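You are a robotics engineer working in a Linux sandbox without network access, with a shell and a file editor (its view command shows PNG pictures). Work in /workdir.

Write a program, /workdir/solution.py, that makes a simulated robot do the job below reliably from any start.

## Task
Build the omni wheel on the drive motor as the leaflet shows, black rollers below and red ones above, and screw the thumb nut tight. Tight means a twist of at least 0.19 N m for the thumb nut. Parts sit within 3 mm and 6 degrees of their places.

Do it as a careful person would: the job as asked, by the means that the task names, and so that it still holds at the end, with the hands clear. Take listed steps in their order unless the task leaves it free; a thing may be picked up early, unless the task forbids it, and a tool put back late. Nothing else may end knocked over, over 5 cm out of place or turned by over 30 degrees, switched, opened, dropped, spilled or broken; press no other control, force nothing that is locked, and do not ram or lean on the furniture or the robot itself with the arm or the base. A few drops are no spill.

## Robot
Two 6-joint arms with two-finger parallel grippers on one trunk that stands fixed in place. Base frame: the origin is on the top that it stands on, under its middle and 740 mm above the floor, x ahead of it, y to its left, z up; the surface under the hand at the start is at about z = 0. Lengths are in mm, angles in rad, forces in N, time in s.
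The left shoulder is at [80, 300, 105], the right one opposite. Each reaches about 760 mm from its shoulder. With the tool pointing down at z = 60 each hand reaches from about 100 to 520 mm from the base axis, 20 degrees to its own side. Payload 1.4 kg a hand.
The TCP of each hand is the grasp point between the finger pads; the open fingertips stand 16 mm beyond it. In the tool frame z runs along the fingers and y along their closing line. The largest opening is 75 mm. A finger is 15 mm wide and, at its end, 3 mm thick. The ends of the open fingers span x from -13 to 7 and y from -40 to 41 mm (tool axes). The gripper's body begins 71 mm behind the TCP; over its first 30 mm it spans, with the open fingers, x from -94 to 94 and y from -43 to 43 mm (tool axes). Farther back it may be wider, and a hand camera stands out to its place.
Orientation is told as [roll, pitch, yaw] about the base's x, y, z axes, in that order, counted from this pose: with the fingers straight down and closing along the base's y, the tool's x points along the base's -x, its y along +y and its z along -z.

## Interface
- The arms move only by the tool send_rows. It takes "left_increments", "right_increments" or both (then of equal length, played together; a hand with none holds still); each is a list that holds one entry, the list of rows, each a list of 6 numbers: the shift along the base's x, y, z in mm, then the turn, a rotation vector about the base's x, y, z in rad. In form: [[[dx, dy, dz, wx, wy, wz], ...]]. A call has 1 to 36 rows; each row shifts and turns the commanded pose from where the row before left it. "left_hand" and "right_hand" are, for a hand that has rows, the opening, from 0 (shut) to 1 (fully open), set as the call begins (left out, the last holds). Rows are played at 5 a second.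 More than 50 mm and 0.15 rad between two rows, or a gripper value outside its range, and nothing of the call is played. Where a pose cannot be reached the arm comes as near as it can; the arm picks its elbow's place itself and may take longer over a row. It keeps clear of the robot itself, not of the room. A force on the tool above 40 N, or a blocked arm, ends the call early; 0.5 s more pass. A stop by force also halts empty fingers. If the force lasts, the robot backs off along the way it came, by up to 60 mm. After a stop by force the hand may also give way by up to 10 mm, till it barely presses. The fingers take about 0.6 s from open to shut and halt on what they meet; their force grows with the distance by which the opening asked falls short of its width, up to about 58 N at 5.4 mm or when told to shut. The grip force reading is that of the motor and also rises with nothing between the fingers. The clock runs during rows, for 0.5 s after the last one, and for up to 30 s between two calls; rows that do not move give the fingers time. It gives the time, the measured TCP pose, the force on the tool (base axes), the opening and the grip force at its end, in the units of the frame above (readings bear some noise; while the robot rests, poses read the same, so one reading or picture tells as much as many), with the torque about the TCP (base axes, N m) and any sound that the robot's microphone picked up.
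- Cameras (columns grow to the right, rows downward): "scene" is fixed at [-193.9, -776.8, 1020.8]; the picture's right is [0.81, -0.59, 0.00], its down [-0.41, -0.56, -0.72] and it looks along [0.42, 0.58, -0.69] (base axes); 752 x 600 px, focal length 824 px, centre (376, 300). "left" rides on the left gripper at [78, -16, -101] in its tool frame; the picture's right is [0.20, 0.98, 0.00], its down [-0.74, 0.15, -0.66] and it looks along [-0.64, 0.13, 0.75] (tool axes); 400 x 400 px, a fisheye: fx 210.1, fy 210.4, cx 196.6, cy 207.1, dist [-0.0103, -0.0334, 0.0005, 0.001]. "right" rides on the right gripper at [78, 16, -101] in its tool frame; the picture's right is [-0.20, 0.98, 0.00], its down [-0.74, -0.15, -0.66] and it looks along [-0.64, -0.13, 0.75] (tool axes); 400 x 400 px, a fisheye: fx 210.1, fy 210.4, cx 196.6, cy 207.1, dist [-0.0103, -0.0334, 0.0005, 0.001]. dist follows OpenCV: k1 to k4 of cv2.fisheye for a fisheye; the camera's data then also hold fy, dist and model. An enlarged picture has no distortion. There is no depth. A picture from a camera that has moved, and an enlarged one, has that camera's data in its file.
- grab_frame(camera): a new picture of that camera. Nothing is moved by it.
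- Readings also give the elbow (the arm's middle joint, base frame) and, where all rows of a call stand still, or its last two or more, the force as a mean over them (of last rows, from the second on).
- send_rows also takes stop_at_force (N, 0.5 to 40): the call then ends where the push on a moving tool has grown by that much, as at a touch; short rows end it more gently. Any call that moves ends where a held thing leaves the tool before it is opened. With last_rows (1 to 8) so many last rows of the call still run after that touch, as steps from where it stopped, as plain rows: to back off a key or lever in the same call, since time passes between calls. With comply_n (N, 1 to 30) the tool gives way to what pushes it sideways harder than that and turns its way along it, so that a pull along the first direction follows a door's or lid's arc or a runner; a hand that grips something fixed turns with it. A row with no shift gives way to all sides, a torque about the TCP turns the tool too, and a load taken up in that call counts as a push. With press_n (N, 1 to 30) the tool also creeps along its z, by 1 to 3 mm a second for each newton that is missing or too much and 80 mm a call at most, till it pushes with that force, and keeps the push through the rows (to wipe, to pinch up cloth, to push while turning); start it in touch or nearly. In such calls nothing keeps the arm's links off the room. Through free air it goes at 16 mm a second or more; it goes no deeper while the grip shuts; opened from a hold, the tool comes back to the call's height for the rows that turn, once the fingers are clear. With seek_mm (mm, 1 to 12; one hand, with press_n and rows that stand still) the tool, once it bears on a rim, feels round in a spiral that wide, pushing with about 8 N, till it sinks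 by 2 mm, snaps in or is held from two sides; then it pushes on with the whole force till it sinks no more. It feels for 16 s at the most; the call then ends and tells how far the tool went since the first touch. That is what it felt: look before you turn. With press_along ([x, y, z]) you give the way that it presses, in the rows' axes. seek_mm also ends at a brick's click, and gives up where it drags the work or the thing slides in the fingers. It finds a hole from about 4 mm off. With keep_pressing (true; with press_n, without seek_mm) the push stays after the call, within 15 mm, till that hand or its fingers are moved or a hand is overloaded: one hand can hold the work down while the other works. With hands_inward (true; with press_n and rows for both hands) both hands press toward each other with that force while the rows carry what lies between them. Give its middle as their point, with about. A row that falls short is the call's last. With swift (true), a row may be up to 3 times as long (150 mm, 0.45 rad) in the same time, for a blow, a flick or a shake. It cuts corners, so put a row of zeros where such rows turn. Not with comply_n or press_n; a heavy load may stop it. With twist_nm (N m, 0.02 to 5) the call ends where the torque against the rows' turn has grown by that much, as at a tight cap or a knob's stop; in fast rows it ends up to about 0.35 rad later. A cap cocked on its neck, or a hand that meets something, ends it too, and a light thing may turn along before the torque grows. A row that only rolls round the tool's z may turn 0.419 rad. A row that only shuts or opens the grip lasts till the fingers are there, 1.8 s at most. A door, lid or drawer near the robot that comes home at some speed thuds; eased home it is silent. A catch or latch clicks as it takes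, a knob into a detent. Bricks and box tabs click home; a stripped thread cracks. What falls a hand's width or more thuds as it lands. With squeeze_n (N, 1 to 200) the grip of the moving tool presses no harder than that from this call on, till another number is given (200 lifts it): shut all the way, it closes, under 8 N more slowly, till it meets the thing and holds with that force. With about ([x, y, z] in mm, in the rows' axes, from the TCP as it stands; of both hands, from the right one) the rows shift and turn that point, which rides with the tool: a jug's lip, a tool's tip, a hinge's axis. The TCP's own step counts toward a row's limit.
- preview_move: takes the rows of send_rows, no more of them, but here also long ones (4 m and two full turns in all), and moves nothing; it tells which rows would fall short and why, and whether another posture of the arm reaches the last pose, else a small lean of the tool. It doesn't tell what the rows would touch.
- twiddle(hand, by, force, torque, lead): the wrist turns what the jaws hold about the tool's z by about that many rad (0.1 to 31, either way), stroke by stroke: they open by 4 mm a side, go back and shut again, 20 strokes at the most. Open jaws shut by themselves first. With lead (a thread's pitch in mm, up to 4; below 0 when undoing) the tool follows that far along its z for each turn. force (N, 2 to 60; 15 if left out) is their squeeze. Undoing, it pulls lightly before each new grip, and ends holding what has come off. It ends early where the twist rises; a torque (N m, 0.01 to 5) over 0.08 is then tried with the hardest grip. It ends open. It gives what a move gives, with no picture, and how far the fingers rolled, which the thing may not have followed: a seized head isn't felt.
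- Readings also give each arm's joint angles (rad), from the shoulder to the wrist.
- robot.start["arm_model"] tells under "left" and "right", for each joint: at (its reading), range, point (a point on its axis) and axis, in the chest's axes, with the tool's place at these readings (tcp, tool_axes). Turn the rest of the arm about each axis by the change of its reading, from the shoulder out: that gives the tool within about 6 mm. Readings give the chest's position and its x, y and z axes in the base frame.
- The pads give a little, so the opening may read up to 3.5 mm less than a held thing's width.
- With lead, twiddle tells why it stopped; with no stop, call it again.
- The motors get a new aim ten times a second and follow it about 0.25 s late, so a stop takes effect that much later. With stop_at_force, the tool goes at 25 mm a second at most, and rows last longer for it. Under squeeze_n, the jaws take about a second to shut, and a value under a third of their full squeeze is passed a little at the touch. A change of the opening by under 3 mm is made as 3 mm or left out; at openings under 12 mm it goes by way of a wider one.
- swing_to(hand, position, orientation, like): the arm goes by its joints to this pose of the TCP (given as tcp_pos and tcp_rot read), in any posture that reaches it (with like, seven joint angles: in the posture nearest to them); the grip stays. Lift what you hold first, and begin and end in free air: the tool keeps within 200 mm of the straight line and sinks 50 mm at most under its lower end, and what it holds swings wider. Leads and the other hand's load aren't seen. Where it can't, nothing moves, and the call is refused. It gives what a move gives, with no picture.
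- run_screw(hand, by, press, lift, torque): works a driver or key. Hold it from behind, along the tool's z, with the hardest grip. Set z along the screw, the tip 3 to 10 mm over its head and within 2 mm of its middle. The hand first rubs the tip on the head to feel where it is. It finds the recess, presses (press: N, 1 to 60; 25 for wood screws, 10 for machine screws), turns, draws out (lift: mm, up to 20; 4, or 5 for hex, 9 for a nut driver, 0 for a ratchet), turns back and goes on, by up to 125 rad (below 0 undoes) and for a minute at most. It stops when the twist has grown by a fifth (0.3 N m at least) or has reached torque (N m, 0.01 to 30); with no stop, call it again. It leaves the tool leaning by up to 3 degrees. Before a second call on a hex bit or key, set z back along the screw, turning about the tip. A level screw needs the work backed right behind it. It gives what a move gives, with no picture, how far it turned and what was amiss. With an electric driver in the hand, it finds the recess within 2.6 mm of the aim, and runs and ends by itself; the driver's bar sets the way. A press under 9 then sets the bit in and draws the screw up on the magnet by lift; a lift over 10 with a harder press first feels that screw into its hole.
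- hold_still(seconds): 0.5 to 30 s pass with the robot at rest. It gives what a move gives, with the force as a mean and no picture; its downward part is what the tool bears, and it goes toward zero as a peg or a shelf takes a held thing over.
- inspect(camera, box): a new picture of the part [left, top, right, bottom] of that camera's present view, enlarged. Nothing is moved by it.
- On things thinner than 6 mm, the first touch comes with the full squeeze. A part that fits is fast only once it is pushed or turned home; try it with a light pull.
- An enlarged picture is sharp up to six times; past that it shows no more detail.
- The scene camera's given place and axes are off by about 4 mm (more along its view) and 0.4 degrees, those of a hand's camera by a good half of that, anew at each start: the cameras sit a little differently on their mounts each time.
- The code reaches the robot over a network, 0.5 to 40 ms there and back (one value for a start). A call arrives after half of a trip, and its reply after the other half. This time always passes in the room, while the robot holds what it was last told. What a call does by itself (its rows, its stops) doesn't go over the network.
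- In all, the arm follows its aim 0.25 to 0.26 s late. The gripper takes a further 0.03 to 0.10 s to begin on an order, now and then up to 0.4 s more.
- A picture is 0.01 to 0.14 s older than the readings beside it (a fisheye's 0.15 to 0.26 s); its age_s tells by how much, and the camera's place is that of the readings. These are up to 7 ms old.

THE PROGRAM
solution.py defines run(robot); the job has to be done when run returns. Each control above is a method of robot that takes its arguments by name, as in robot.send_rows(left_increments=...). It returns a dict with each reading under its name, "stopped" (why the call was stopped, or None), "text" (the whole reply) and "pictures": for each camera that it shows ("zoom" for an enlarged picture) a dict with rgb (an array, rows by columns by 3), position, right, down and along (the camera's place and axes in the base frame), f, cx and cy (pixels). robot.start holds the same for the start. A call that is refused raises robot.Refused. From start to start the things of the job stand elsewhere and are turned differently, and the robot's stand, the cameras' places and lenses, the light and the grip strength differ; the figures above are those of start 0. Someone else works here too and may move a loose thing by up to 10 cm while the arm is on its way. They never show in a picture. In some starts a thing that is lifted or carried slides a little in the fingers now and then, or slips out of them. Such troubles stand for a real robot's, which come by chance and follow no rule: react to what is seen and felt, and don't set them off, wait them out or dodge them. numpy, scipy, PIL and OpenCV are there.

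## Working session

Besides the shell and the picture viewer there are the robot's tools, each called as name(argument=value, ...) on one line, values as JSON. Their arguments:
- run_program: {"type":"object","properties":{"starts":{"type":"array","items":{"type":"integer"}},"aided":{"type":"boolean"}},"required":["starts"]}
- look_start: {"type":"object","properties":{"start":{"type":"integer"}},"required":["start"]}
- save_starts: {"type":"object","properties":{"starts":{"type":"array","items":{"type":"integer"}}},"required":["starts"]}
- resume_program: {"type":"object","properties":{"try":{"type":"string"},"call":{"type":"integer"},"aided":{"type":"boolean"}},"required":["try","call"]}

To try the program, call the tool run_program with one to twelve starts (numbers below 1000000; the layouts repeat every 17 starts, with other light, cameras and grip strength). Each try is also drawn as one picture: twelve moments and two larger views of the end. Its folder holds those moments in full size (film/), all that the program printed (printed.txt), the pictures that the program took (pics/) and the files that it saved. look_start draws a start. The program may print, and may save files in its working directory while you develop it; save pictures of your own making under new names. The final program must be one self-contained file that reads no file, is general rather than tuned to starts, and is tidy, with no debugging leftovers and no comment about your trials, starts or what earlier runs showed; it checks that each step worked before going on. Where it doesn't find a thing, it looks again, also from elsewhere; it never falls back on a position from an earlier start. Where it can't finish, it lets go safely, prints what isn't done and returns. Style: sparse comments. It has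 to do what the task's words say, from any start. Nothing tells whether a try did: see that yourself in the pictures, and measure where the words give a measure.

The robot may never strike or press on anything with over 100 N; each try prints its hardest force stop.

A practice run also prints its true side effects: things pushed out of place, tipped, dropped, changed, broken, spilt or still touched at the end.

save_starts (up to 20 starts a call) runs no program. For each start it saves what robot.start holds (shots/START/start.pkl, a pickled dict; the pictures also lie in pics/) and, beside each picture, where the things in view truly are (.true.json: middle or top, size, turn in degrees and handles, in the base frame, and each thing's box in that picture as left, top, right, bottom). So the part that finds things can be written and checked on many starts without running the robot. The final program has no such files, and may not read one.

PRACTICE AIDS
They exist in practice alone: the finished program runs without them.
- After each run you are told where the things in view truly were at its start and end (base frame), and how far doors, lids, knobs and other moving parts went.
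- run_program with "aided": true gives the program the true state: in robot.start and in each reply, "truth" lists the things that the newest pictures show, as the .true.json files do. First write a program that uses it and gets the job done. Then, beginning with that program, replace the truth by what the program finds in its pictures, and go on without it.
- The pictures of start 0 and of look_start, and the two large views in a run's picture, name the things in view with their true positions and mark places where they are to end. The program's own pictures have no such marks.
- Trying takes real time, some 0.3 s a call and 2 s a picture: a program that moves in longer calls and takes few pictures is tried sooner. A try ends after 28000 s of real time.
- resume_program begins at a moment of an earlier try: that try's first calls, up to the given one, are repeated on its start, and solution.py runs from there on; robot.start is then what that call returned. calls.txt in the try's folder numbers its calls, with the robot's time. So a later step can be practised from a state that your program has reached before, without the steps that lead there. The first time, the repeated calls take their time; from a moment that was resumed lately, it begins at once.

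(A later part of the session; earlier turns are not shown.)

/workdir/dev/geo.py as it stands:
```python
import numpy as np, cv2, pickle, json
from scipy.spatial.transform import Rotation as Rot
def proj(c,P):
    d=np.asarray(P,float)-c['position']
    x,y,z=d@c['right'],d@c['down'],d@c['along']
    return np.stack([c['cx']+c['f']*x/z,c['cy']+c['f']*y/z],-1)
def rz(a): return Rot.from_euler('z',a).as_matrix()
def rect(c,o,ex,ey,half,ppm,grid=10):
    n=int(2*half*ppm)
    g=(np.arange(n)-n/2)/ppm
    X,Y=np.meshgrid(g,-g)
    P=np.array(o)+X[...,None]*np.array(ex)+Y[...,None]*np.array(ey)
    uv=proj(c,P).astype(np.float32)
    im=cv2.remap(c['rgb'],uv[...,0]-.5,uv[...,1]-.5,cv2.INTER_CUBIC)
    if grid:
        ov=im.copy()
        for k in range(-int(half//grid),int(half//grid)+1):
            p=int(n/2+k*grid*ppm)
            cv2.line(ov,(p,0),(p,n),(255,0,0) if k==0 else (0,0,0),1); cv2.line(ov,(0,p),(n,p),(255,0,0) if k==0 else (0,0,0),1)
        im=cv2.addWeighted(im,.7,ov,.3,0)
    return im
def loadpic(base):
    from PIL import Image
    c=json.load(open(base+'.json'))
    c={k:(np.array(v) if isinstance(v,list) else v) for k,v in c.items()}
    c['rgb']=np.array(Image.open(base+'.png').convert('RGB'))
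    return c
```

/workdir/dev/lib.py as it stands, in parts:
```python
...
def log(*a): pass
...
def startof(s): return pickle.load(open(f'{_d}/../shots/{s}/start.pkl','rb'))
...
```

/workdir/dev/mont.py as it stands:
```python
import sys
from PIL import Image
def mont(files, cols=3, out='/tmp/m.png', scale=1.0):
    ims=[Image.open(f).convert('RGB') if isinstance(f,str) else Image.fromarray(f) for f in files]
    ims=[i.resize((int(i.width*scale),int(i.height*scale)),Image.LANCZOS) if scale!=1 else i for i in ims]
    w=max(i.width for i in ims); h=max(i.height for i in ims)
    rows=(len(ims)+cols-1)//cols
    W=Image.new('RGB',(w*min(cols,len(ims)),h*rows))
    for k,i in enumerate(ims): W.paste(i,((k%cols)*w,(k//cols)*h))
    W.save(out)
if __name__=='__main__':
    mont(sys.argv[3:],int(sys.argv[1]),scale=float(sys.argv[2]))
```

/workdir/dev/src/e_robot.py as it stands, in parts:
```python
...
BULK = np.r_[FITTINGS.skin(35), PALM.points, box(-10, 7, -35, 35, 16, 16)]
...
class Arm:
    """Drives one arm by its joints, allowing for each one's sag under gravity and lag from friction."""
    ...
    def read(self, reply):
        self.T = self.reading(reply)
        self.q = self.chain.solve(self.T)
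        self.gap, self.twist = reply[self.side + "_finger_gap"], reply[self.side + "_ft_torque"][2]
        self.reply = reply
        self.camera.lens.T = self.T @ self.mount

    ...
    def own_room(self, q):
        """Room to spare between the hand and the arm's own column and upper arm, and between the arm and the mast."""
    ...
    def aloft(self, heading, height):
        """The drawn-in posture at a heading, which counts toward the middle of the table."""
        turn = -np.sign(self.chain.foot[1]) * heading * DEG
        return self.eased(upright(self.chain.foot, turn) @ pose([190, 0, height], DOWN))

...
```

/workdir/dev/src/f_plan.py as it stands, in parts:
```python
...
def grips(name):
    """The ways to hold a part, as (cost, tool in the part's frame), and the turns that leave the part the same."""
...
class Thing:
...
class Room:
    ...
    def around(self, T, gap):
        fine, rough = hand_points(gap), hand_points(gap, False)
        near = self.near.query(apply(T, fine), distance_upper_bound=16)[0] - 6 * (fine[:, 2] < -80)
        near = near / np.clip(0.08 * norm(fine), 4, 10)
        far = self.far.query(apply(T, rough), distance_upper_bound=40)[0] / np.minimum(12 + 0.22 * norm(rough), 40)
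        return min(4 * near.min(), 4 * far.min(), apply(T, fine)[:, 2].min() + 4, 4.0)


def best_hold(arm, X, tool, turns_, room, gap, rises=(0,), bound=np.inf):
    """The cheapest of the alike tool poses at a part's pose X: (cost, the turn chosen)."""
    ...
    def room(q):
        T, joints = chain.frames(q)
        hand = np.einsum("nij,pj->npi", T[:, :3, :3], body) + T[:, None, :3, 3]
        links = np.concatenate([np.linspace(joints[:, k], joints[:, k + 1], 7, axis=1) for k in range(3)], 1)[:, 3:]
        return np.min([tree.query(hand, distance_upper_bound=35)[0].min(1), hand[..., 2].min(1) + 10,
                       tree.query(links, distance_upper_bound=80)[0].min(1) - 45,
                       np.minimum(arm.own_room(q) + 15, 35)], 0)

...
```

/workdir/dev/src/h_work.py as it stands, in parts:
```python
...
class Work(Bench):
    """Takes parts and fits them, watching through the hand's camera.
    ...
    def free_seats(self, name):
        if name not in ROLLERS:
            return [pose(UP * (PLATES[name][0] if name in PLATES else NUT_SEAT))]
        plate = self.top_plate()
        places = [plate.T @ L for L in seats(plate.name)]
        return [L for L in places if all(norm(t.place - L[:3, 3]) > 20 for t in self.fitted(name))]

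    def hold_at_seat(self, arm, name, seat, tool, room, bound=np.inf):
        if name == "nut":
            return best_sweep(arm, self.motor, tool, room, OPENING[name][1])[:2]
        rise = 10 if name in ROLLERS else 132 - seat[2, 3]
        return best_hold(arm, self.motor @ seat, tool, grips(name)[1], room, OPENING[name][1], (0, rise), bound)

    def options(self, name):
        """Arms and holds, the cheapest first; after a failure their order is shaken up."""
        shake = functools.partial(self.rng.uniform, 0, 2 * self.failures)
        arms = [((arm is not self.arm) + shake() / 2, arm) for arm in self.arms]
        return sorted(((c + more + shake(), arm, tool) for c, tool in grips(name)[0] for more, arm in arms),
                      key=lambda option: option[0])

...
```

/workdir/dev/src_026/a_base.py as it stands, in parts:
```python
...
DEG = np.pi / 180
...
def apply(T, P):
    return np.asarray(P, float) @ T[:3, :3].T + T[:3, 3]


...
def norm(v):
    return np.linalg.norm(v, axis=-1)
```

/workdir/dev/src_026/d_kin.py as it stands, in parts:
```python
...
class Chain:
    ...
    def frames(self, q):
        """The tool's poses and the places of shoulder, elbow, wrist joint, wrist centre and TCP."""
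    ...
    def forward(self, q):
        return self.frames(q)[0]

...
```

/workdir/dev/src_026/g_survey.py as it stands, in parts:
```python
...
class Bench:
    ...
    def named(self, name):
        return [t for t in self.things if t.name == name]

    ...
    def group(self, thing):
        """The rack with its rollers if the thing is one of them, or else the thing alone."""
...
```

```bash
cd /workdir; d=runs/027_start163; grep -v '^  fit' $d/log.txt | awk '/ADD blue call 383/{f=1} f' | head -22 | cut -c1-330 | sed 's/, /,/g'; d=runs/027_start103; grep -v '^  fit' $d/log.txt | awk '/ADD red call 302/{f=1} f' | head -18 | cut -c1-330| sed 's/, /,/g'
```

```text
ADD blue call 383 t 582.80 cpu 123.26
PLAN blue 10.84 left pitch 50.00 [-5.4 -5.4 37.3] [ 0.  0. 92.]
  mv right 32 0.00 None [-436.0,-457.5,1413.3,1485.8,1571.0,0.3] [-1080.7,-1170.0,671.0,35.1,32.1,-1956.5] [7.7,-10.8,8.5,-6.6,17.1,9.4] [0.0,-2.7,-2.0,4.9,1.1,-0.4] [9.2,18.1,13.2,12.8,18.4,10.6]
  mv left 32 0.00 54 [301.0,1000.7,687.3,602.5,1782.7,179.9] [738.6,1457.3,-734.5,-883.8,210.4,178.0] [5.7,23.1,-0.7,-11.4,-5.3,0.2] [0.0,-5.6,-6.4,7.7,4.9,1.1] [11.7,34.1,25.8,29.2,19.7,18.4]
spot blue 0.80 581 [  9.4 -10.9   9.2  -0.5  -1.9   0.8]
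pick 20 [  7.   -6.2 -12.3  -0.4  -2.6   1.5]
  mv left 15.00 0.00 None [319.9,1021.8,766.6,471.9,1812.1,199.5] [13.2,-2.0,80.0,-119.1,34.7,19.5] [-0.6,6.3,30.2,-14.2,-3.4,-0.6] [0.0,2.4,-6.7,3.2,3.6,1.2] [10.0,30.1,25.7,26.9,21.0,18.3]
pick 0 [ 1.4 -3.1 -5.7 -0.3 -1.2 -0. ]
  mv left 30.00 0.00 None [319.3,1039.1,796.8,448.1,1797.0,212.8] [0.0,10.9,0.0,-9.6,-11.6,13.9] [-1.0,-10.0,1.8,-12.5,-8.4,-0.3] [0.0,4.9,1.3,-2.5,2.7,1.1] [10.2,31.3,21.7,24.1,21.9,18.5]
pick 0 [-1.8  1.7 -8.4  1.3 -0.2  0.3]
  mv left 15.00 0.00 None [323.1,1020.2,850.2,393.3,1811.4,201.9] [4.8,-8.9,51.6,-42.2,22.7,-10.6] [-0.5,1.7,13.5,-2.8,-3.7,-3.1] [0.0,1.0,1.3,-7.5,0.6,1.0] [10.2,33.3,21.7,21.6,19.8,18.6]
pick 0 [ 1.4 -1.3  7.  -0.2 -0.8  0.1]
  mv left 15.00 0.00 None [324.8,1014.1,860.0,387.9,1812.5,200.5] [2.3,-7.8,-3.7,-2.7,4.8,1.7] [-1.9,9.0,-2.1,7.7,1.8,0.5] [0.0,1.6,6.7,-8.7,-0.3,0.6] [10.4,33.7,19.0,21.0,20.7,17.7]
pick 0 [ 1.7 -1.7  6.4 -0.4 -0.8 -0.2]
  mv left 30.00 0.00 None [323.0,1015.4,857.9,384.9,1809.4,207.0] [0.0,-7.7,0.0,-10.6,-5.0,6.0] [-1.7,7.7,0.6,7.4,-7.0,0.5] [0.0,5.2,5.9,-5.6,0.2,0.6] [10.9,35.4,18.5,22.5,20.2,17.5]
pick 0 [ 1.5  0.5  6.5  0.4 -0.8 -0. ]
  mv left 30.00 0.00 None [321.2,1014.8,858.5,384.4,1806.6,202.3] [0.0,-8.3,0.0,-7.9,4.3,-5.2] [0.1,-3.8,-1.2,0.7,3.0,0.1] [0.0,8.3,5.9,-2.6,-1.6,0.7] [10.9,37.0,18.5,24.0,18.5,17.4]
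gap 32.90 56.50
  mv left 15.00 0.00 None [321.4,1018.6,683.5,551.2,1809.7,202.4] [0.0,10.3,-99.0,88.7,0.0,0.0] [0.2,16.6,-16.6,27.4,0.2,-0.0] [0.0,6.8,5.9,-2.4,-0.8,0.7] [10.9,36.2,18.5,24.2,17.7,17.4]
held [ 0.6  0.3  3.5  0.3 -0.5  0.1] 32.90
  mv left 22 0.00 None [534.9,101.7,1605.6,462.4,1576.1,7.5] [211.0,-791.4,1024.0,-144.2,-240.0,-188.0] [-5.6,-13.1,-1.2,19.1,-5.8,-1.6] [0.0,13.4,-0.8,5.6,-0.8,0.7] [10.9,32.9,15.2,20.2,17.7,17.4]
spot motor 0.74 418 [ 11.8 -11.8   5.   -1.5  -1.6  -1.3]
ADD red call 302 t 421.00 cpu 107.80
PLAN red 1.98 left pitch 30.00 [-6.7  0.   7.7] [ 33.5  31.5 116.5]
  mv left 32 0.00 41 [1193.1,897.8,725.3,1051.5,1324.9,-449.7] [52.3,1039.9,-609.9,-442.4,23.3,48.4] [3.4,-12.0,32.1,-21.1,5.7,13.3] [0.0,1.7,4.9,3.1,7.3,1.3] [13.3,23.8,20.7,21.1,12.8,16.2]
spot rack 0.78 359 [15.1 -3.3 -2.5  2.2  0.4 -2.9]
pick 20 [ 15.6  -0.7 -34.4   2.6   0.3  -3.3]
  mv left 15.00 0.00 None [1169.5,1008.6,651.6,1079.0,1307.0,-521.2] [-13.2,65.8,-61.9,29.1,-10.8,-42.4] [-0.4,-5.8,-8.5,-0.4,0.7,0.0] [0.0,-3.1,12.9,-4.9,8.7,3.3] [12.3,26.2,24.7,17.1,11.4,12.3]
pick 0 [ -3.3  -0.3 -24.8   0.7   0.4  -0.3]
  mv left 15.00 0.00 None [1174.3,999.0,746.1,992.9,1306.6,-520.1] [2.6,0.8,46.3,-40.3,-0.6,0.5] [2.0,5.8,-34.5,28.6,0.5,-0.7] [0.0,-5.4,9.5,-5.0,8.9,3.3] [12.2,27.4,23.0,17.1,11.5,12.3]
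pick 0 [ 2.3  0.1 -6.  -0.   0.   0.4]
  mv left 30.00 0.00 None [1176.4,1015.8,711.6,1019.0,1318.8,-526.0] [0.0,11.0,0.0,-2.5,11.6,-5.1] [1.1,10.2,3.1,-6.1,-9.9,3.2] [0.0,-4.5,1.5,3.0,9.0,3.2] [11.6,27.2,27.0,21.1,11.6,12.3]
pick 0 [ 2.3 -0.9  6.3 -0.9 -0.2  0.5]
  mv left 30.00 0.00 None [1177.4,1014.6,714.7,1006.4,1318.5,-526.9] [0.0,-11.5,0.0,-6.5,9.7,-4.1] [0.6,9.4,2.6,1.4,-9.8,-0.5] [0.0,-0.4,1.5,0.5,6.5,3.7] [11.6,25.1,27.0,19.9,14.0,13.2]
pick 0 [ 1.9 -0.2  6.  -0.6  0.   0.8]
  mv left 30.00 0.00 None [1178.0,1012.8,717.2,1004.6,1317.8,-531.3] [0.0,-11.1,0.0,-3.2,9.1,-3.9] [-0.3,10.7,0.3,0.4,-4.2,-1.8] [0.0,3.3,1.5,1.1,4.0,3.6] [11.6,27.0,27.0,20.2,16.5,13.1]
pick 0 [ 0.5 -0.2  5.6 -0.7  0.5  0.9]
  mv left 30.00 0.00 None [1177.7,1013.2,717.6,1003.4,1316.0,-534.1] [0.0,-10.3,0.0,-1.5,2.3,-1.0] [-1.6,6.3,5.3,-1.7,-3.0,-1.7] [0.0,7.6,1.5,1.2,3.0,3.4] [11.6,29.1,27.0,20.3,17.5,12.5]
SETBACK the hand does not get to the red
  mv left 10 0.00 None [1176.2,984.3,619.9,1099.3,1312.4,-533.3] [-0.5,-57.4,28.7,-11.4,-1.6,0.2] [-0.4,-6.1,25.3,-29.1,-1.4,-0.1] [0.0,10.1,1.5,0.7,2.2,3.2] [11.6,30.4,27.0,20.1,18.3,12.4]
```

```bash
cd /workdir/dev; cat p5.py; cat lib.py; cat mock.py; grep -h PLAN ../runs/026_start*/log.txt ../runs/024_start*/log.txt ../runs/027_start*/log.txt | awk '$3>8{print $2,$3,$4,$6}' | sort -k2 -n -r | head -50 | tr '\n' ';'; ls ../runs/027_start104 | grep -v '^v'
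```

```text
# plans from the surveyed poses of earlier runs, jittered
from lib import *
import sys,glob
exec(open('p4.py').read().split('for s in map')[0])
rng=np.random.default_rng(1)
for a_ in sys.argv[1:]:
  d=glob.glob('../runs/'+a_)[0]; s=int(a_.split('start')[1])%17
  f=sorted(glob.glob(d+'/survey*.pkl'),key=lambda x:int(x.split('survey')[-1][:-4]))[0]
  M,th=pickle.load(open(f,'rb'))
  for k in range(4):
    r=R(); r.start=startof(s); w=Work(r); t0=time.time()
    J=lambda: pose(np.r_[rng.normal(0,8*(k>0),2),0]); Jr=J()
    w.motor=J()@M; w.things=[Thing(n,(Jr if n in('rack','black','red') else J() if n!='mast' else I4)@T) for n,T in th]
    for a in w.arms: a.q=a.aloft(-25,320); a.T=a.chain.forward(a.q)
    out=[]
    while w.due():
        n=w.due(); p=max((w.choose(n,S) for S in w.free_seats(n)),key=lambda p:p.cost)
        if not p.arm:
            p=w.choose(n,None); out.append(n+' NONE'+('' if p.arm else '!!!')); w.wheel.append(Thing(n,w.free_seats(n)[0]))
            if p.arm: w.things.remove(p.thing)
            continue
        w.arm=a=p.arm; G=p.thing.T@p.turn@p.tool
        c1=clr([t.part for t in w.group(p.thing)],G,OPENING[n][0])
        eye=(G@a.mount)[:3,3]; hid=hidden(type('V',(),{'eye':eye}),p.thing.place+5*UP,[t.part for t in w.group(p.thing) if t is not p.thing and t.name!='rack'])
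        w.things.remove(p.thing)
        w.wheel.append(Thing(n,p.seat))
        out.append('%s%s%.0f/%.0f'%(n[:2],a.side[0].upper(),np.arcsin(-p.tool[2,0])/DEG,p.cost)+('[c%.0f]'%c1[1] if c1[1]<16 else '')+'HID'*bool(hid))
    print(a_[-3:],*out,'%.0fs'%(time.time()-t0),flush=True)
import glob, pickle, json, os, time
_d=os.path.dirname(os.path.abspath(__file__))
for _f in sorted(glob.glob(_d+'/src/[a-y]_*.py')):
    exec(compile(open(_f).read(),_f,'exec'))
from mont import mont
from geo import loadpic
np.set_printoptions(precision=2,suppress=True,linewidth=160)
def overlay(view,items,blockers=(),up=1,col=(255,0,255),im=None):
    if im is None: im=cv2.resize(view.rgb,None,fx=up,fy=up,interpolation=cv2.INTER_CUBIC)
    p,t,o,ol,c=visible_edges(view,items,blockers,1500)
    for uv,l in zip(view.project(p),ol):
        q=(uv+.5)*up-.5
        cv2.circle(im,(int(q[0]*16),int(q[1]*16)),10,col if l else (0,255,255),-1,cv2.LINE_AA,4)
    return im
I4=np.eye(4)
def log(*a): pass
def o6(x): return np.r_[x[:3],np.array(x[3:])/DEG]
exec(open(_d+'/exp/common.py').read())
def rectv(view,o,ex,ey,hx,hy,ppm,gam=0.6,grid=10):
    a=(np.arange(int(2*hx*ppm))+.5)/ppm-hx; b=(np.arange(int(2*hy*ppm))+.5)/ppm-hy
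    P=np.array(o,float)+a[None,:,None]*np.array(ex,float)+b[:,None,None]*np.array(ey,float)
    im=cv2.remap(view.rgb,view.project(P).astype(np.float32),None,cv2.INTER_CUBIC)
    im=(255*(im/255.)**gam).astype(np.uint8)
    if grid:
        for u in np.arange(-200,201,grid):
            for w in np.arange(-200,201,grid):
                cv2.circle(im,(int((u+hx)*ppm),int((w+hy)*ppm)),2 if (u==0 or w==0) else 1,(255,0,0) if (u==0 or w==0) else (255,255,0),-1)
    return im
NAMES={'drive':'motor','white':'white','blue':'blue','yellow':'yellow','black':'black','red':'red','thumb':'nut','round':'block','wheel':'leaflet','roller':'rack'}
def tpose(t):
    n=NAMES[t['name'].split()[0]]; c=np.array(t['centre'],float)
    if n not in('black','red'): c[2]-=t['size'][2]/2
    if n in('motor','rack','leaflet','block'): c[2]=0
    return n,upright(c,t['yaw']*DEG)
def layout(s):
    T={}
    for c in ('scene','left','right'):
        for t in json.load(open(f'{_d}/../shots/{s}/pics/000_{c}.true.json'))['things']: T[(t['name'],tuple(t['centre']))]=t
    return [tpose(t) for t in T.values()]
def startof(s): return pickle.load(open(f'{_d}/../shots/{s}/start.pkl','rb'))
def mkview(rgb,T,f,c,tint,k=None,fixed=False):
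    v=View.__new__(View); v.fixed=fixed; v.rgb=rgb; v.T=T; v.f=f; v.c=c; v.tint=tint; v.k=k; v.size=np.array(rgb.shape[1::-1]); v.smooth=cv2.GaussianBlur(rgb.astype(np.float32),(0,0),.7); return v
def gam(v,g=.6):
    import copy; w=copy.copy(v); w.rgb=(255*(v.rgb/255.)**g).astype(np.uint8); return w
def rackof(L):
    rs=[T for n,T in L if n in('red','black')]
    return upright(np.mean([T[:3,3] for T in rs],0)*[1,1,0],yaw_of(rs[0])) if len(rs)==8 else None
def sv(s):
    d=glob.glob(f'{_d}/../runs/016_start{s}')[0]; out,tr=pickle.load(open(d+'/survey.pkl','rb'))
    return {k:mkview(*pickle.load(open(d+'/v%03d.pkl'%n,'rb'))) for k,n in out.items()},[tpose(t) for t in tr]
SV=[17,19,20,21,23,24,27,28,30,31,32,33]
# control-flow check with a perfect robot and perfect sight:  python3 mock.py START [skip]
import sys,glob,os
exec(open('lib.py').read().replace("os.path.dirname(os.path.abspath(__file__))","'/workdir/dev'"))
exec(open('src/z_main.py').read())
s=int(sys.argv[1]); W=[None]; NZ=[136.]; CALLS=collections.Counter()
class R:
    class Refused(Exception): pass
    def __init__(r):
        r.start=startof(s); r.now=dict(r.start); r.aim={}
    def show(r,side,T):
        r.now[side+'_tcp_pos']=T[:3,3].tolist(); r.now[side+'_tcp_rot']=Rotation.from_matrix(T[:3,:3]@DOWN).as_euler('xyz').tolist()
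        r.now['stopped']=None; r.now['text']=''; return dict(r.now)
    def send_rows(r,**k):
        CALLS['rows']+=1
        side='left' if 'left_increments' in k else 'right'; arm=W[0].arms[side=='right']
        T=r.aim.get(side,arm.reading(r.start)); rows=k[side+'_increments'][0]; assert 1<=len(rows)<=36
        CALLS['t']+=.2*len(rows)+.5
        for x in rows:
            assert norm(x[:3])<=50 and norm(x[3:])<=.15; T=nudged(T,np.array(x))
        r.aim[side]=T
        if side+'_hand' in k:
            g=75*k[side+'_hand']; r.now[side+'_finger_gap']=g or WIDTH[W[0].due() or 'nut']
        r.now[side+'_ft_torque']=[0,0,.5 if NZ[0]<128 and r.now[side+'_finger_gap']<40 else .1]
        return r.show(side,arm.chain.forward(arm.chain.solve(T)+SAG))
    def swing_to(r,hand,position,orientation,like):
        CALLS['swing']+=1; r.aim[hand]=W[0].arms[hand=='right'].T; return r.show(hand,r.aim[hand])
def whole(self): CALLS['pic']+=1; return self.lens
Camera.whole=whole; Camera.zoom=lambda self,P,m=0: whole(self)
def fit(views,parts,T,prior=None,*a):
    if prior is not None and prior[1] is ON_SHAFT:
        NZ[0]=max(NZ[0]-.5,127.5); T=shifted(T,(NZ[0]-T[2,3])*UP)
    return Fit(T,.9,300)
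def lock_on(view,name,starts,*a): return Fit(starts[0],.9,300)
hunt=lambda *a,**k: []
def begin(self):
    W[0]=self; L=layout(s)
    for a in self.arms: a.follow([a.aloft(-25,320)])
    for n,T in L:
        if n=='motor': self.motor=T
        elif n in SHAPES: self.things.append(Thing(n,T))
    if not self.named('rack'): self.things.append(Thing('rack',rackof(L)))
    if not self.named('leaflet'): self.things.append(Thing('leaflet',pose([2000,0,0])))
    if len(sys.argv)>2:
        while self.due()!=sys.argv[2]:
            n=self.due(); self.wheel.append(Thing(n,self.free_seats(n)[0])); self.things.remove(self.named(n)[0])
Bench.begin=begin; Bench.survey=lambda self: None
if os.environ.get('V'):
    def log(*a): print(*a)
run(R()); print(s,dict(CALLS))
black 20.43 right 45.00;black 19.11 left 50.00;black 17.85 left 25.00;black 17.23 left 50.00;black 16.78 right 30.00;black 16.75 left 50.00;white 15.16 right 30.00;white 14.91 right 45.00;black 14.87 right 0.00;black 14.64 left 50.00;nut 13.46 right 40.00;yellow 13.37 right 50.00;yellow 13.25 right 50.00;white 13.20 right 35.00;white 12.69 right 50.00;white 12.27 right 30.00;white 12.00 right 35.00;white 11.94 right 30.00;blue 11.93 left 50.00;black 11.67 left 50.00;black 11.29 left 30.00;black 11.11 right 0.00;black 11.03 right 5.00;nut 10.98 right 50.00;white 10.97 right 30.00;blue 10.84 left 50.00;yellow 10.75 right 50.00;black 10.61 right 20.00;blue 10.47 left 55.00;yellow 10.37 left 30.00;red 10.37 right 40.00;black 10.30 right 15.00;black 10.19 right 35.00;red 10.16 right 25.00;black 10.11 right 15.00;red 9.92 right 30.00;black 9.80 left 25.00;red 9.48 right 10.00;yellow 9.40 left 35.00;red 9.30 right 10.00;red 9.21 right 40.00;white 9.05 right 45.00;red 9.04 left 45.00;black 9.01 right 5.00;black 8.93 left 20.00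;yellow 8.65 right 50.00;red 8.63 left 35.00;red 8.57 right 40.00;blue 8.53 left 50.00;black 8.51 left 30.00;calls.txt
film
film.png
fits.pkl
locks.pkl
log.txt
pics
printed.txt
solution.py
survey118.pkl
survey12.pkl
survey132.pkl
survey153.pkl
survey25.pkl
survey39.pkl
survey53.pkl
survey67.pkl
survey81.pkl
survey95.pkl
```

```bash
cd /workdir; d=runs/027_start104; grep -v '^  fit\|^seat\|^search' $d/log.txt | awk '/INJECT drop white/{f=1} f' | cut -c1-250 | sed 's/array//g; s/, /,/g' | head -24; grep PLAN $d/log.txt; grep -c . $d/calls.txt; grep 'PLAN\|SETBACK' runs/027_start168/log.txt runs/026_start168/log.txt | cut -c10-140 | head -50
```

```text
INJECT drop white [-7.7 -0.  -0. ]
  mv left 15.00 0.00 None [418.8,-616.9,2452.6,1051.5,1517.4,-864.8] [21.8,-33.3,13.7,18.5,5.5,21.1] [-8.2,-1.3,1.6,-3.9,-4.3,-9.0] [0.0,0.8,1.8,0.2,-0.2,-0.4] [4.3,13.2,17.2,15.2,13.7,13.9]
SETBACK injected drop
  mv left 10 0.00 None [408.2,-607.3,2271.0,1218.8,1511.4,-873.8] [0.0,10.2,-93.8,83.5,0.0,0.0] [-3.1,4.2,7.5,-1.9,0.5,-2.8] [0.0,0.3,2.4,-1.4,-1.3,-1.7] [6.8,12.9,16.9,16.0,14.8,16.6]
  mv left 32 0.00 None [-435.9,-457.3,1413.2,1485.7,1571.1,0.3] [-841.0,145.8,-865.3,268.8,59.1,876.8] [-4.3,10.4,-14.0,3.6,7.0,-3.6] [0.0,2.0,5.5,-2.1,-1.3,-1.7] [6.8,12.1,18.4,16.4,14.8,16.6]
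doubts {'white': -0.12,'black': -0.81,'blue': -0.26,'red': -0.67,'yellow': -0.32,'nut': -0.24,'motor': 0.0}
SURVEY 4s motor [228.3  83.2] 166.44 ('leaflet',([664., 85.,  0.]),-87) ('rack',([ 261.,-154.,   0.]),94) ('white',([199.,252., 10.]),20) ('black',([ 339.,-194.,  22.]),94) ('black',([ 240.,-201.,  22.]),9
ADD white call 44 t 23.40 cpu 17.58
PLAN white 7.49 right pitch 30.00 [-5.8  0.  23.4] [ 0.  0. 80.]
  mv right 32 0.00 54 [1430.6,984.9,580.3,1150.6,2108.0,997.3] [1869.3,1443.9,-831.3,-334.3,539.3,985.6] [2.1,-25.8,33.1,-16.6,-9.1,-4.9] [0.0,-0.2,-0.7,-2.5,-0.2,-0.0] [6.0,18.4,11.8,11.8,13.4,10.8]
spot white 0.72 647 [ 14.5 -17.2  -3.   -2.7  -0.1   0.8]
pick 20 [ 16.8 -15.5 -41.7  -4.   -0.3   0.4]
  mv right 15.00 0.00 None [1399.7,919.8,839.9,990.1,2096.6,942.8] [-16.5,-10.0,95.0,-63.5,-0.7,-25.0] [2.7,22.5,-2.3,17.1,2.9,0.5] [0.0,-8.2,7.3,-9.2,-2.5,-0.7] [5.3,22.4,15.8,8.4,15.7,12.2]
pick 0 [ 1.1  6.8 -7.   2.2 -0.  -0.1]
SHORT ["right hand out of reach,approached as far as the arm can: row 5 (row 5: the arm would meet the robot's body; short by 4.0 mm and 0.017 rad)"]
  mv right 15.00 0.00 None [1400.8,930.8,894.5,924.8,2093.8,945.1] [-1.6,-11.4,56.8,-82.4,-5.7,1.9] [-1.4,-1.5,-16.3,20.9,-6.4,0.3] [0.0,-0.2,6.4,-2.4,-2.2,-0.7] [6.1,26.4,16.2,11.9,15.7,12.4]
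pick 0 [ 0.9  2.8 -4.2  0.6 -0.4 -0.1]
SHORT ["right hand out of reach,approached as far as the arm can: row 1 (row 1: the arm would meet the robot's body; short by 13.0 mm and 0.017 rad)"]
  mv right 30.00 0.00 None [1399.4,939.0,878.1,932.6,2089.7,944.4] [0.0,9.7,0.0,-13.1,2.2,-1.1] [-0.3,-7.8,-3.1,10.9,-2.9,2.3] [0.0,-0.2,6.4,-2.4,-2.2,-0.7] [6.1,26.4,16.2,11.9,15.7,12.4]
pick 0 [ 0.4 -0.1 -5.2 -0.1 -0.4 -0. ]
SHORT ["right hand out of reach,approached as far as the arm can: row 1 (row 1: the arm would meet the robot's body; short by 15.0 mm and 0.035 rad)"]
  mv right 30.00 0.00 None [1399.1,941.2,875.0,943.2,2089.4,945.5] [0.0,10.0,0.0,-0.4,2.6,-1.2] [0.3,-7.9,-3.7,4.0,-1.3,2.5] [0.0,-0.2,6.4,-2.4,-2.2,-0.7] [6.1,26.4,16.2,11.9,15.7,12.4]
pick 0 [ 0.4  0.1 -5.1 -0.  -0.4  0.1]
SHORT ["right hand out of reach,approached as far as the arm can: row 1 (row 1: the arm would meet the robot's body; short by 14.0 mm and 0.035 rad)"]
PLAN white 2.04 left pitch 20.00 [-4.2  0.  22.7] [ 0.  0. 80.]
PLAN white 7.49 right pitch 30.00 [-5.8  0.  23.4] [ 0.  0. 80.]
PLAN white 11.94 right pitch 30.00 [-5.8  0.  23.4] [ 0.  0. 80.]
PLAN white 10.97 right pitch 30.00 [-5.8  0.  23.4] [ 0.  0. 80.]
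PLAN white 12.00 right pitch 35.00 [-6.2  0.  23. ] [ 0.  0. 80.]
PLAN white 12.27 right pitch 30.00 [-5.8  0.  23.4] [ 0.  0. 80.]
PLAN white 13.20 right pitch 35.00 [-6.2  0.  23. ] [ 0.  0. 80.]
PLAN white 14.91 right pitch 45.00 [-6.9  0.  22. ] [ 0.  0. 80.]
PLAN white 15.16 right pitch 30.00 [-5.8  0.  23.4] [ 0.  0. 80.]
PLAN white 9.05 right pitch 45.00 [-6.9  0.  22. ] [ 0.  0. 80.]
364
start168/log.txt:PLAN white 1.05 left pitch 30.00 [-5.8  0.  23.4] [ 0.  0. 80.]
start168/log.txt:SETBACK the white lies elsewhere
start168/log.txt:PLAN white 2.46 left pitch 35.00 [-6.2  0.  23. ] [ 0.  0. 80.]
start168/log.txt:PLAN black 17.23 left pitch 50.00 [-13.9   0.    4.9] [46.  -1.2 88.5]
start168/log.txt:SETBACK the black is out of sight
start168/log.txt:PLAN black 11.29 left pitch 30.00 [-6.7  0.   7.7] [46.  -1.2 88.5]
start168/log.txt:SETBACK the motor is not where it was
start168/log.txt:PLAN black 1.68 right pitch 25.00 [-6.   0.   8.2] [ -1.2 -46.   88.5]
start168/log.txt:SETBACK injected drop
start168/log.txt:PLAN black 2.75 right pitch 25.00 [-6.   0.   8.2] [ -1.2 -46.   88.5]
start168/log.txt:PLAN black 0.35 right pitch 20.00 [-5.3  0.   8.7] [ 0.9 46.  88.5]
start168/log.txt:PLAN black 0.21 right pitch 15.00 [-4.5  0.   9.1] [-46.    0.3  88.5]
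start168/log.txt:PLAN blue 3.93 left pitch 40.00 [-4.7 -4.7 38.5] [ 0.  0. 92.]
start168/log.txt:SETBACK the blue lies elsewhere
start168/log.txt:PLAN blue 4.37 left pitch 40.00 [-4.7 -4.7 38.5] [ 0.  0. 92.]
start168/log.txt:PLAN red 9.92 right pitch 30.00 [-1.7  0.   7.7] [ 33.  -32.  116.5]
start168/log.txt:SETBACK injected drop
start168/log.txt:PLAN red 10.37 right pitch 40.00 [-3.   0.   6.4] [ 33.  -32.  116.5]
start168/log.txt:PLAN red 3.41 right pitch 35.00 [-2.4  0.   7. ] [ 31.9  33.1 116.5]
start168/log.txt:PLAN red 0.42 right pitch 20.00 [-5.3  0.   8.7] [-32.1 -33.  116.5]
start168/log.txt:PLAN red 1.48 right pitch 10.00 [-3.7  0.   9.5] [-33.5  31.5 116.5]
start168/log.txt:SETBACK injected loose
start168/log.txt:PLAN yellow 2.78 left pitch 35.00 [-4.4 -4.4 18. ] [  0.   0. 120.]
start168/log.txt:SETBACK injected drop
start168/log.txt:PLAN yellow 3.73 left pitch 35.00 [-4.4 -4.4 18. ] [  0.   0. 120.]
start168/log.txt:PLAN nut 2.95 right pitch 35.00 [-5.5  0.  22.8] [  0.   0. 127.]
start168/log.txt:SETBACK the motor lies elsewhere
start168/log.txt:SETBACK injected loose
start168/log.txt:PLAN white 1.05 left pitch 30.00 [-5.8  0.  23.4] [ 0.  0. 80.]
start168/log.txt:SETBACK the white lies elsewhere
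start168/log.txt:PLAN white 2.46 left pitch 35.00 [-6.2  0.  23. ] [ 0.  0. 80.]
start168/log.txt:PLAN black 14.64 left pitch 50.00 [-8.9  0.   4.9] [46.  -1.2 88.5]
start168/log.txt:SETBACK the black is out of sight
start168/log.txt:PLAN black 16.75 left pitch 50.00 [-8.9  0.   4.9] [46.  -1.2 88.5]
start168/log.txt:SETBACK the black is out of sight
start168/log.txt:PLAN black 19.11 left pitch 50.00 [-8.9  0.   4.9] [46.  -1.2 88.5]
start168/log.txt:SETBACK the black is out of sight
start168/log.txt:PLAN black 17.85 left pitch 25.00 [-1.   0.   8.2] [46.  -1.2 88.5]
start168/log.txt:PLAN black 1.66 right pitch 25.00 [-6.   0.   8.2] [ -0.9 -46.   88.5]
start168/log.txt:PLAN black 0.35 right pitch 20.00 [-5.3  0.   8.7] [ 1.2 46.  88.5]
start168/log.txt:PLAN black 0.20 right pitch 15.00 [-4.5  0.   9.1] [-46.    1.   88.5]
start168/log.txt:PLAN blue 3.96 left pitch 40.00 [-4.7 -4.7 38.5] [ 0.  0. 92.]
start168/log.txt:SETBACK the blue lies elsewhere
start168/log.txt:PLAN blue 5.39 left pitch 40.00 [-4.7 -4.7 38.5] [ 0.  0. 92.]
start168/log.txt:PLAN red 8.38 right pitch 40.00 [-3.   0.   6.4] [ 30.5 -34.4 116.5]
start168/log.txt:SETBACK the motor lies elsewhere
start168/log.txt:PLAN red 8.57 right pitch 40.00 [-3.   0.   6.4] [ 30.5 -34.4 116.5]
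start168/log.txt:PLAN red 0.37 right pitch 20.00 [-5.3  0.   8.7] [-34.2 -30.8 116.5]
start168/log.txt:PLAN red 0.36 right pitch 15.00 [-4.5  0.   9.1] [-31.   34.  116.5]
start168/log.txt:PLAN yellow 3.17 left pitch 35.00 [-4.4 -4.4 18. ] [  0.   0. 120.]
```

```bash
cd /workdir/dev; cat > t3.py <<'E'
from lib import *
import glob,ast,re
class R: pass
r=R(); r.start=startof(0); arms={s:Arm(r,s) for s in('left','right')}
rows=[]
for d in sorted(glob.glob('../runs/02[3467]_start*')):
    short=False
    for l in open(d+'/log.txt'):
        if l.startswith('SHORT'): short='body' in l
        if l.startswith('  mv'):
            side=l.split()[1]; v=[np.array(ast.literal_eval(x))/1e3 for x in re.findall(r'\[[^\]]*\]',l)]
            a=arms[side]; q=v[0]; T,J=a.chain.frames(q); H=apply(T,BULK); f=a.chain.foot*[1,-1,1]
            dd=lambda P:np.hypot(norm(P[:,:2]-f[:2]),np.maximum(P[:,2]-105,0))
            i=dd(H).argmin()
            rows.append((dd(H).min(),d[-12:],side,short,BULK[i],dd(apply(T,[[-44,0,-70]]))[0],dd(T[None,:3,3])[0],a.own_room(q[None])[0])); short=False
rows.sort(key=lambda r:r[0]); seen=collections.Counter()
for x in rows[:300]:
    seen[x[1],x[3]]+=1
    if seen[x[1],x[3]]<3: print('%.0f'%x[0],*x[1:5],'%.0f %.0f %.0f'%x[5:])
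print([(x[1],x[2],round(x[0]),round(x[7])) for x in rows if x[3] and '104' not in x[1]])
E
python3 t3.py | head -40
```

```text
63 027_start104 right False [ 61.  33. -85.] 149 141 73
63 027_start104 right False [ 61.  33. -85.] 149 141 73
68 027_start139 left False [  7. -35.  16.] 134 102 102
72 027_start139 left False [  7. -35.  16.] 141 108 101
72 026_start139 left False [  7. -35.  16.] 141 108 101
74 027_start149 right False [-10.  35.  16.] 134 111 110
76 027_start163 left False [-94. -43. -68.] 135 165 102
76 027_start163 left False [-94. -43. -68.] 135 165 102
79 027_start149 right False [ 7. 35. 16.] 117 113 104
81 027_start104 right True [ 61.  33. -85.] 143 159 68
81 027_start104 right True [  6.  43. -90.] 143 159 68
82 026_start149 right False [ 7. 35. 16.] 162 119 113
82 026_start149 right False [-10.  35.  16.] 141 120 107
83 026_start139 left False [  7. -35.  16.] 144 120 105
93 024_start129 left False [-94.  43. -68.] 147 153 115
94 024_start129 left False [-94.  43. -68.] 147 153 115
95 027_start136 right False [ 95.    33.   -98.33] 220 203 123
95 027_start136 right False [ 95.    33.   -98.33] 219 201 123
96 024_start112 left False [-94.  43. -68.] 149 155 117
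96 024_start112 left False [-94.  43. -68.] 149 155 117
97 026_start163 left False [-94.  43. -68.] 151 157 117
97 026_start146 left False [-94.  43. -68.] 150 157 117
100 024_start123 right False [-94.  43. -68.] 152 159 106
100 024_start123 right False [-94.  43. -68.] 152 160 106
101 026_start140 right False [-94.  43. -68.] 152 158 108
101 026_start140 right False [-94.  43. -68.] 153 158 109
101 024_start113 left False [-94. -43. -68.] 146 149 110
102 024_start113 left False [-94. -43. -68.] 147 151 111
102 023_start103 right False [-94.  43. -68.] 161 165 106
102 023_start106 right False [-94.  43. -68.] 153 158 109
103 023_start103 right False [-94.  43. -68.] 161 165 106
104 027_start103 right False [-94.  43. -68.] 162 165 107
105 026_start146 left False [-94.  25. -58.] 153 157 118
105 023_start104 left False [-94. -43. -68.] 158 163 117
106 026_start163 left False [-94.  25. -58.] 155 159 119
108 023_start106 right False [-94.  43. -68.] 155 157 110
110 023_start112 left False [  95.  -33. -125.] 251 254 118
110 027_start103 right False [-94.  43. -68.] 163 165 110
111 023_start112 left False [  95.  -33. -125.] 247 255 115
115 023_start104 left False [-94. -43. -68.] 163 165 119
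```

```bash
cd /workdir/dev; cat p4.py; cat > t4.py <<'E'
from lib import *
import sys,glob
exec(open('p4.py').read().split('for s in map')[0])
for a_ in sys.argv[1:]:
    d=glob.glob('../runs/'+a_)[0]; s=int(a_.split('start')[1])%17
    f=sorted(glob.glob(d+'/survey*.pkl'),key=lambda x:int(x.split('survey')[-1][:-4]))[0]
    M,th=pickle.load(open(f,'rb'))
    r=R(); r.start=startof(s); w=Work(r); w.motor=M; w.things=[Thing(n,T) for n,T in th]
    for a in w.arms: a.q=a.aloft(-25,320); a.T=a.chain.forward(a.q)
    w.wheel.append(Thing('white',w.free_seats('white')[0])); w.things.remove(w.named('white')[0])
    n='black'; room=w.room(w.wheel); print(a_,M[:2,3],w.named('rack')[0].place)
    src=[(t,w.room(w.group(t))) for t in w.named(n)]
    for seat in w.free_seats(n):
        rows=[]
        for c,arm,tool in w.options(n):
            m,turn=w.hold_at_seat(arm,n,seat,tool,room)
            if turn is None: continue
            pk=[(best_hold(arm,t.T,tool,grips(n)[1],ar,41,(0,20)),t,ar) for t,ar in src]
            (pc,pt),t,ar=min(pk,key=lambda x:x[0][0])
            rows.append((c+m,arm.side,round(np.arcsin(-tool[2,0])/DEG),pc,pt is not None and round(ar.around(t.T@pt@tool,41),1), pt is not None and round((t.T@pt@tool@arm.mount)[2,3])))
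        rows.sort(key=lambda r:r[0]); print(seat[:3,3],'best seat',[(round(x[0],1),*x[1:3],round(x[3],1)) for x in rows[:3]])
        rows.sort(key=lambda r:r[0]+r[3]); print('    best all',[(round(x[0],1),*x[1:3],round(x[3],1),*x[4:]) for x in rows[:4]])
E
python3 t4.py 026_start168 027_start168 026_start151 026_start163| sed 's/np.float64//g'
```

```text
# offline planning check with clearances of the camera/body (true poses)
from lib import *
import sys
class R: 
    Refused=KeyError
def clr(parts,T,gap):
    P=np.concatenate([apply(L,s.skin(2)) for s,L in parts]); tr=cKDTree(P)
    fine=hand_points(gap); d=tr.query(apply(T,fine))[0]; far=norm(fine)>75
    return d[~far].min(), min(d[far].min(),apply(T,fine[far])[:,2].min())
for s in map(int,sys.argv[1:]):
    r=R(); r.start=startof(s); w=Work(r); L=layout(s); t0=time.time()
    for n,T in L:
        if n=='motor': w.motor=T
        elif n in SHAPES: w.things.append(Thing(n,T))
    if not w.named('rack'): w.things.append(Thing('rack',rackof(L)))
    for a in w.arms: a.q=a.aloft(-25,320); a.T=a.chain.forward(a.q)
    out=[]
    while w.due():
        n=w.due(); p=max((w.choose(n,S) for S in w.free_seats(n)),key=lambda p:p.cost)
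        if not p.arm:
            p=w.choose(n,None); w.things.remove(p.thing); out.append(n+' NONE'); w.wheel.append(Thing(n,w.free_seats(n)[0])); continue
        w.arm=a=p.arm; G=p.thing.T@p.turn@p.tool
        c1=clr([t.part for t in w.group(p.thing)],G,OPENING[n][0])
        w.things.remove(p.thing)
        turn=w.hold_at_seat(a,n,p.seat,p.tool,w.room(w.wheel))[1]
        c2=clr(w.wheel_parts(w.motor),w.motor@p.seat@turn@p.tool,OPENING[n][1])
        w.wheel.append(Thing(n,p.seat))
        out.append('%s%s%.0f/%.0f'%(n[:2],a.side[0].upper(),np.arcsin(-p.tool[2,0])/DEG,p.cost)+('[c%.0f,%.0f]'%(c1[1],c2[1]) if min(c1[1],c2[1])<16 else ''))
    print(s,*out,'%.0fs'%(time.time()-t0),flush=True)
026_start168 [463.57 -16.56] [ 469.37 -228.15    0.  ]
[46.   0.  88.5] best seat [((1.0), 'left', 25, inf), ((1.2), 'left', 30, inf), ((1.8), 'left', 35, inf)]
    best all [((6.5), 'left', 50, (10.5), (0.9), 25), ((1.0), 'left', 25, inf, False, False), ((1.2), 'left', 30, inf, False, False), ((1.8), 'left', 35, inf, False, False)]
[ 0.  46.  88.5] best seat [((0.2), 'left', 10, inf), ((0.2), 'left', 5, inf), ((0.3), 'left', 15, (8.0))]
    best all [((1.3), 'right', 20, (0.0), 4.0, 98), ((1.6), 'right', 25, (0.0), 4.0, 88), ((1.9), 'right', 15, (0.0), 4.0, 108), ((2.2), 'right', 30, (0.0), 4.0, 77)]
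[-46.    0.   88.5] best seat [((0.7), 'left', 25, inf), ((1.1), 'right', 10, (0.0)), ((1.2), 'right', 15, (0.0))]
    best all [((1.1), 'right', 10, (0.0), 4.0, 117), ((1.2), 'right', 15, (0.0), 4.0, 108), ((1.2), 'right', 5, (0.0), 4.0, 125), ((1.2), 'right', 0, (0.0), 4.0, 133)]
[ -0.  -46.   88.5] best seat [((1.8), 'right', 25, (0.0)), ((2.2), 'right', 30, (0.0)), ((2.8), 'right', 35, (0.0))]
    best all [((1.8), 'right', 25, (0.0), 4.0, 88), ((2.2), 'right', 30, (0.0), 4.0, 77), ((2.8), 'right', 35, (0.0), 4.0, 66), ((3.4), 'right', 30, (0.0), 4.0, 77)]
027_start168 [463.57 -16.56] [ 469.38 -228.15    0.  ]
[46.   0.  88.5] best seat [((1.0), 'left', 25, inf), ((1.2), 'left', 30, inf), ((1.8), 'left', 35, inf)]
    best all [((6.5), 'left', 50, (10.5), (0.9), 25), ((1.0), 'left', 25, inf, False, False), ((1.2), 'left', 30, inf, False, False), ((1.8), 'left', 35, inf, False, False)]
[ 0.  46.  88.5] best seat [((0.2), 'left', 10, inf), ((0.2), 'left', 5, inf), ((0.3), 'left', 15, (8.0))]
    best all [((1.3), 'right', 20, (0.0), 4.0, 98), ((1.6), 'right', 25, (0.0), 4.0, 88), ((1.9), 'right', 15, (0.0), 4.0, 108), ((2.2), 'right', 30, (0.0), 4.0, 77)]
[-46.    0.   88.5] best seat [((0.7), 'left', 25, inf), ((1.1), 'right', 10, (0.0)), ((1.2), 'right', 15, (0.0))]
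    best all [((1.1), 'right', 10, (0.0), 4.0, 117), ((1.2), 'right', 15, (0.0), 4.0, 108), ((1.2), 'right', 5, (0.0), 4.0, 125), ((1.2), 'right', 0, (0.0), 4.0, 133)]
[ -0.  -46.   88.5] best seat [((1.8), 'right', 25, (0.0)), ((2.2), 'right', 30, (0.0)), ((2.8), 'right', 35, (0.0))]
    best all [((1.8), 'right', 25, (0.0), 4.0, 88), ((2.2), 'right', 30, (0.0), 4.0, 77), ((2.8), 'right', 35, (0.0), 4.0, 66), ((3.4), 'right', 30, (0.0), 4.0, 77)]
026_start151 [456.01 -16.11] [ 462.85 -228.11    0.  ]
[46.   0.  88.5] best seat [((0.7), 'left', 25, inf), ((1.2), 'left', 30, inf), ((1.8), 'left', 35, inf)]
    best all [((2.8), 'left', 20, (8.5), (1.0), 84), ((2.3), 'left', 25, (9.6), (0.8), 75), ((6.5), 'left', 50, (9.7), (0.9), 25), ((8.4), 'left', 20, (9.4), (0.9), 84)]
[ 0.  46.  88.5] best seat [((0.2), 'left', 10, inf), ((0.2), 'left', 5, inf), ((0.3), 'left', 15, (7.2))]
    best all [((1.3), 'right', 20, (0.0), 4.0, 98), ((1.5), 'right', 15, (0.0), 4.0, 108), ((1.6), 'right', 25, (0.0), 4.0, 88), ((2.2), 'right', 30, (0.0), 4.0, 77)]
[-46.    0.   88.5] best seat [((0.6), 'left', 25, inf), ((1.1), 'right', 10, (0.0)), ((1.2), 'right', 15, (0.0))]
    best all [((1.1), 'right', 10, (0.0), 4.0, 117), ((1.2), 'right', 15, (0.0), 4.0, 108), ((1.2), 'right', 5, (0.0), 4.0, 125), ((1.2), 'right', 0, (0.0), 4.0, 133)]
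[ -0.  -46.   88.5] best seat [((1.7), 'right', 25, (0.0)), ((2.2), 'right', 30, (0.0)), ((2.4), 'right', 20, (0.0))]
    best all [((1.7), 'right', 25, (0.0), 4.0, 88), ((2.2), 'right', 30, (0.0), 4.0, 77), ((2.4), 'right', 20, (0.0), 4.0, 98), ((2.8), 'right', 35, (0.0), 4.0, 66)]
026_start163 [475.43  57.82] [ 205.   -106.79    0.  ]
[46.   0.  88.5] best seat [((0.1), 'left', 10, (0.0)), ((0.1), 'left', 15, (0.0)), ((0.2), 'left', 5, (0.0))]
    best all [((0.1), 'left', 10, (0.0), 4.0, 116), ((0.1), 'left', 15, (0.0), 4.0, 108), ((0.2), 'left', 5, (0.0), 4.0, 125), ((0.3), 'left', 20, (0.0), 4.0, 98)]
[ 0.  46.  88.5] best seat [((0.1), 'left', 10, (0.0)), ((0.1), 'left', 15, (0.0)), ((0.2), 'left', 5, (0.0))]
    best all [((0.1), 'left', 10, (0.0), 4.0, 116), ((0.1), 'left', 15, (0.0), 4.0, 108), ((0.2), 'left', 5, (0.0), 4.0, 125), ((0.3), 'left', 20, (0.0), 4.0, 98)]
[-46.    0.   88.5] best seat [((1.9), 'right', 25, (0.0)), ((2.2), 'right', 30, (0.0)), ((2.3), 'right', 20, (0.0))]
    best all [((1.9), 'right', 25, (0.0), 4.0, 88), ((2.2), 'right', 30, (0.0), 4.0, 78), ((2.3), 'right', 20, (0.0), 4.0, 99), ((2.7), 'right', 35, (0.0), 4.0, 67)]
[ -0.  -46.   88.5] best seat [((3.1), 'left', 35, (0.0)), ((3.6), 'left', 40, (0.0)), ((3.9), 'left', 35, (0.0))]
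    best all [((3.1), 'left', 35, (0.0), 4.0, 66), ((3.6), 'left', 40, (0.0), 4.0, 55), ((3.9), 'left', 35, (0.0), 4.0, 66), ((4.0), 'left', 30, (0.0), 4.0, 77)]
```

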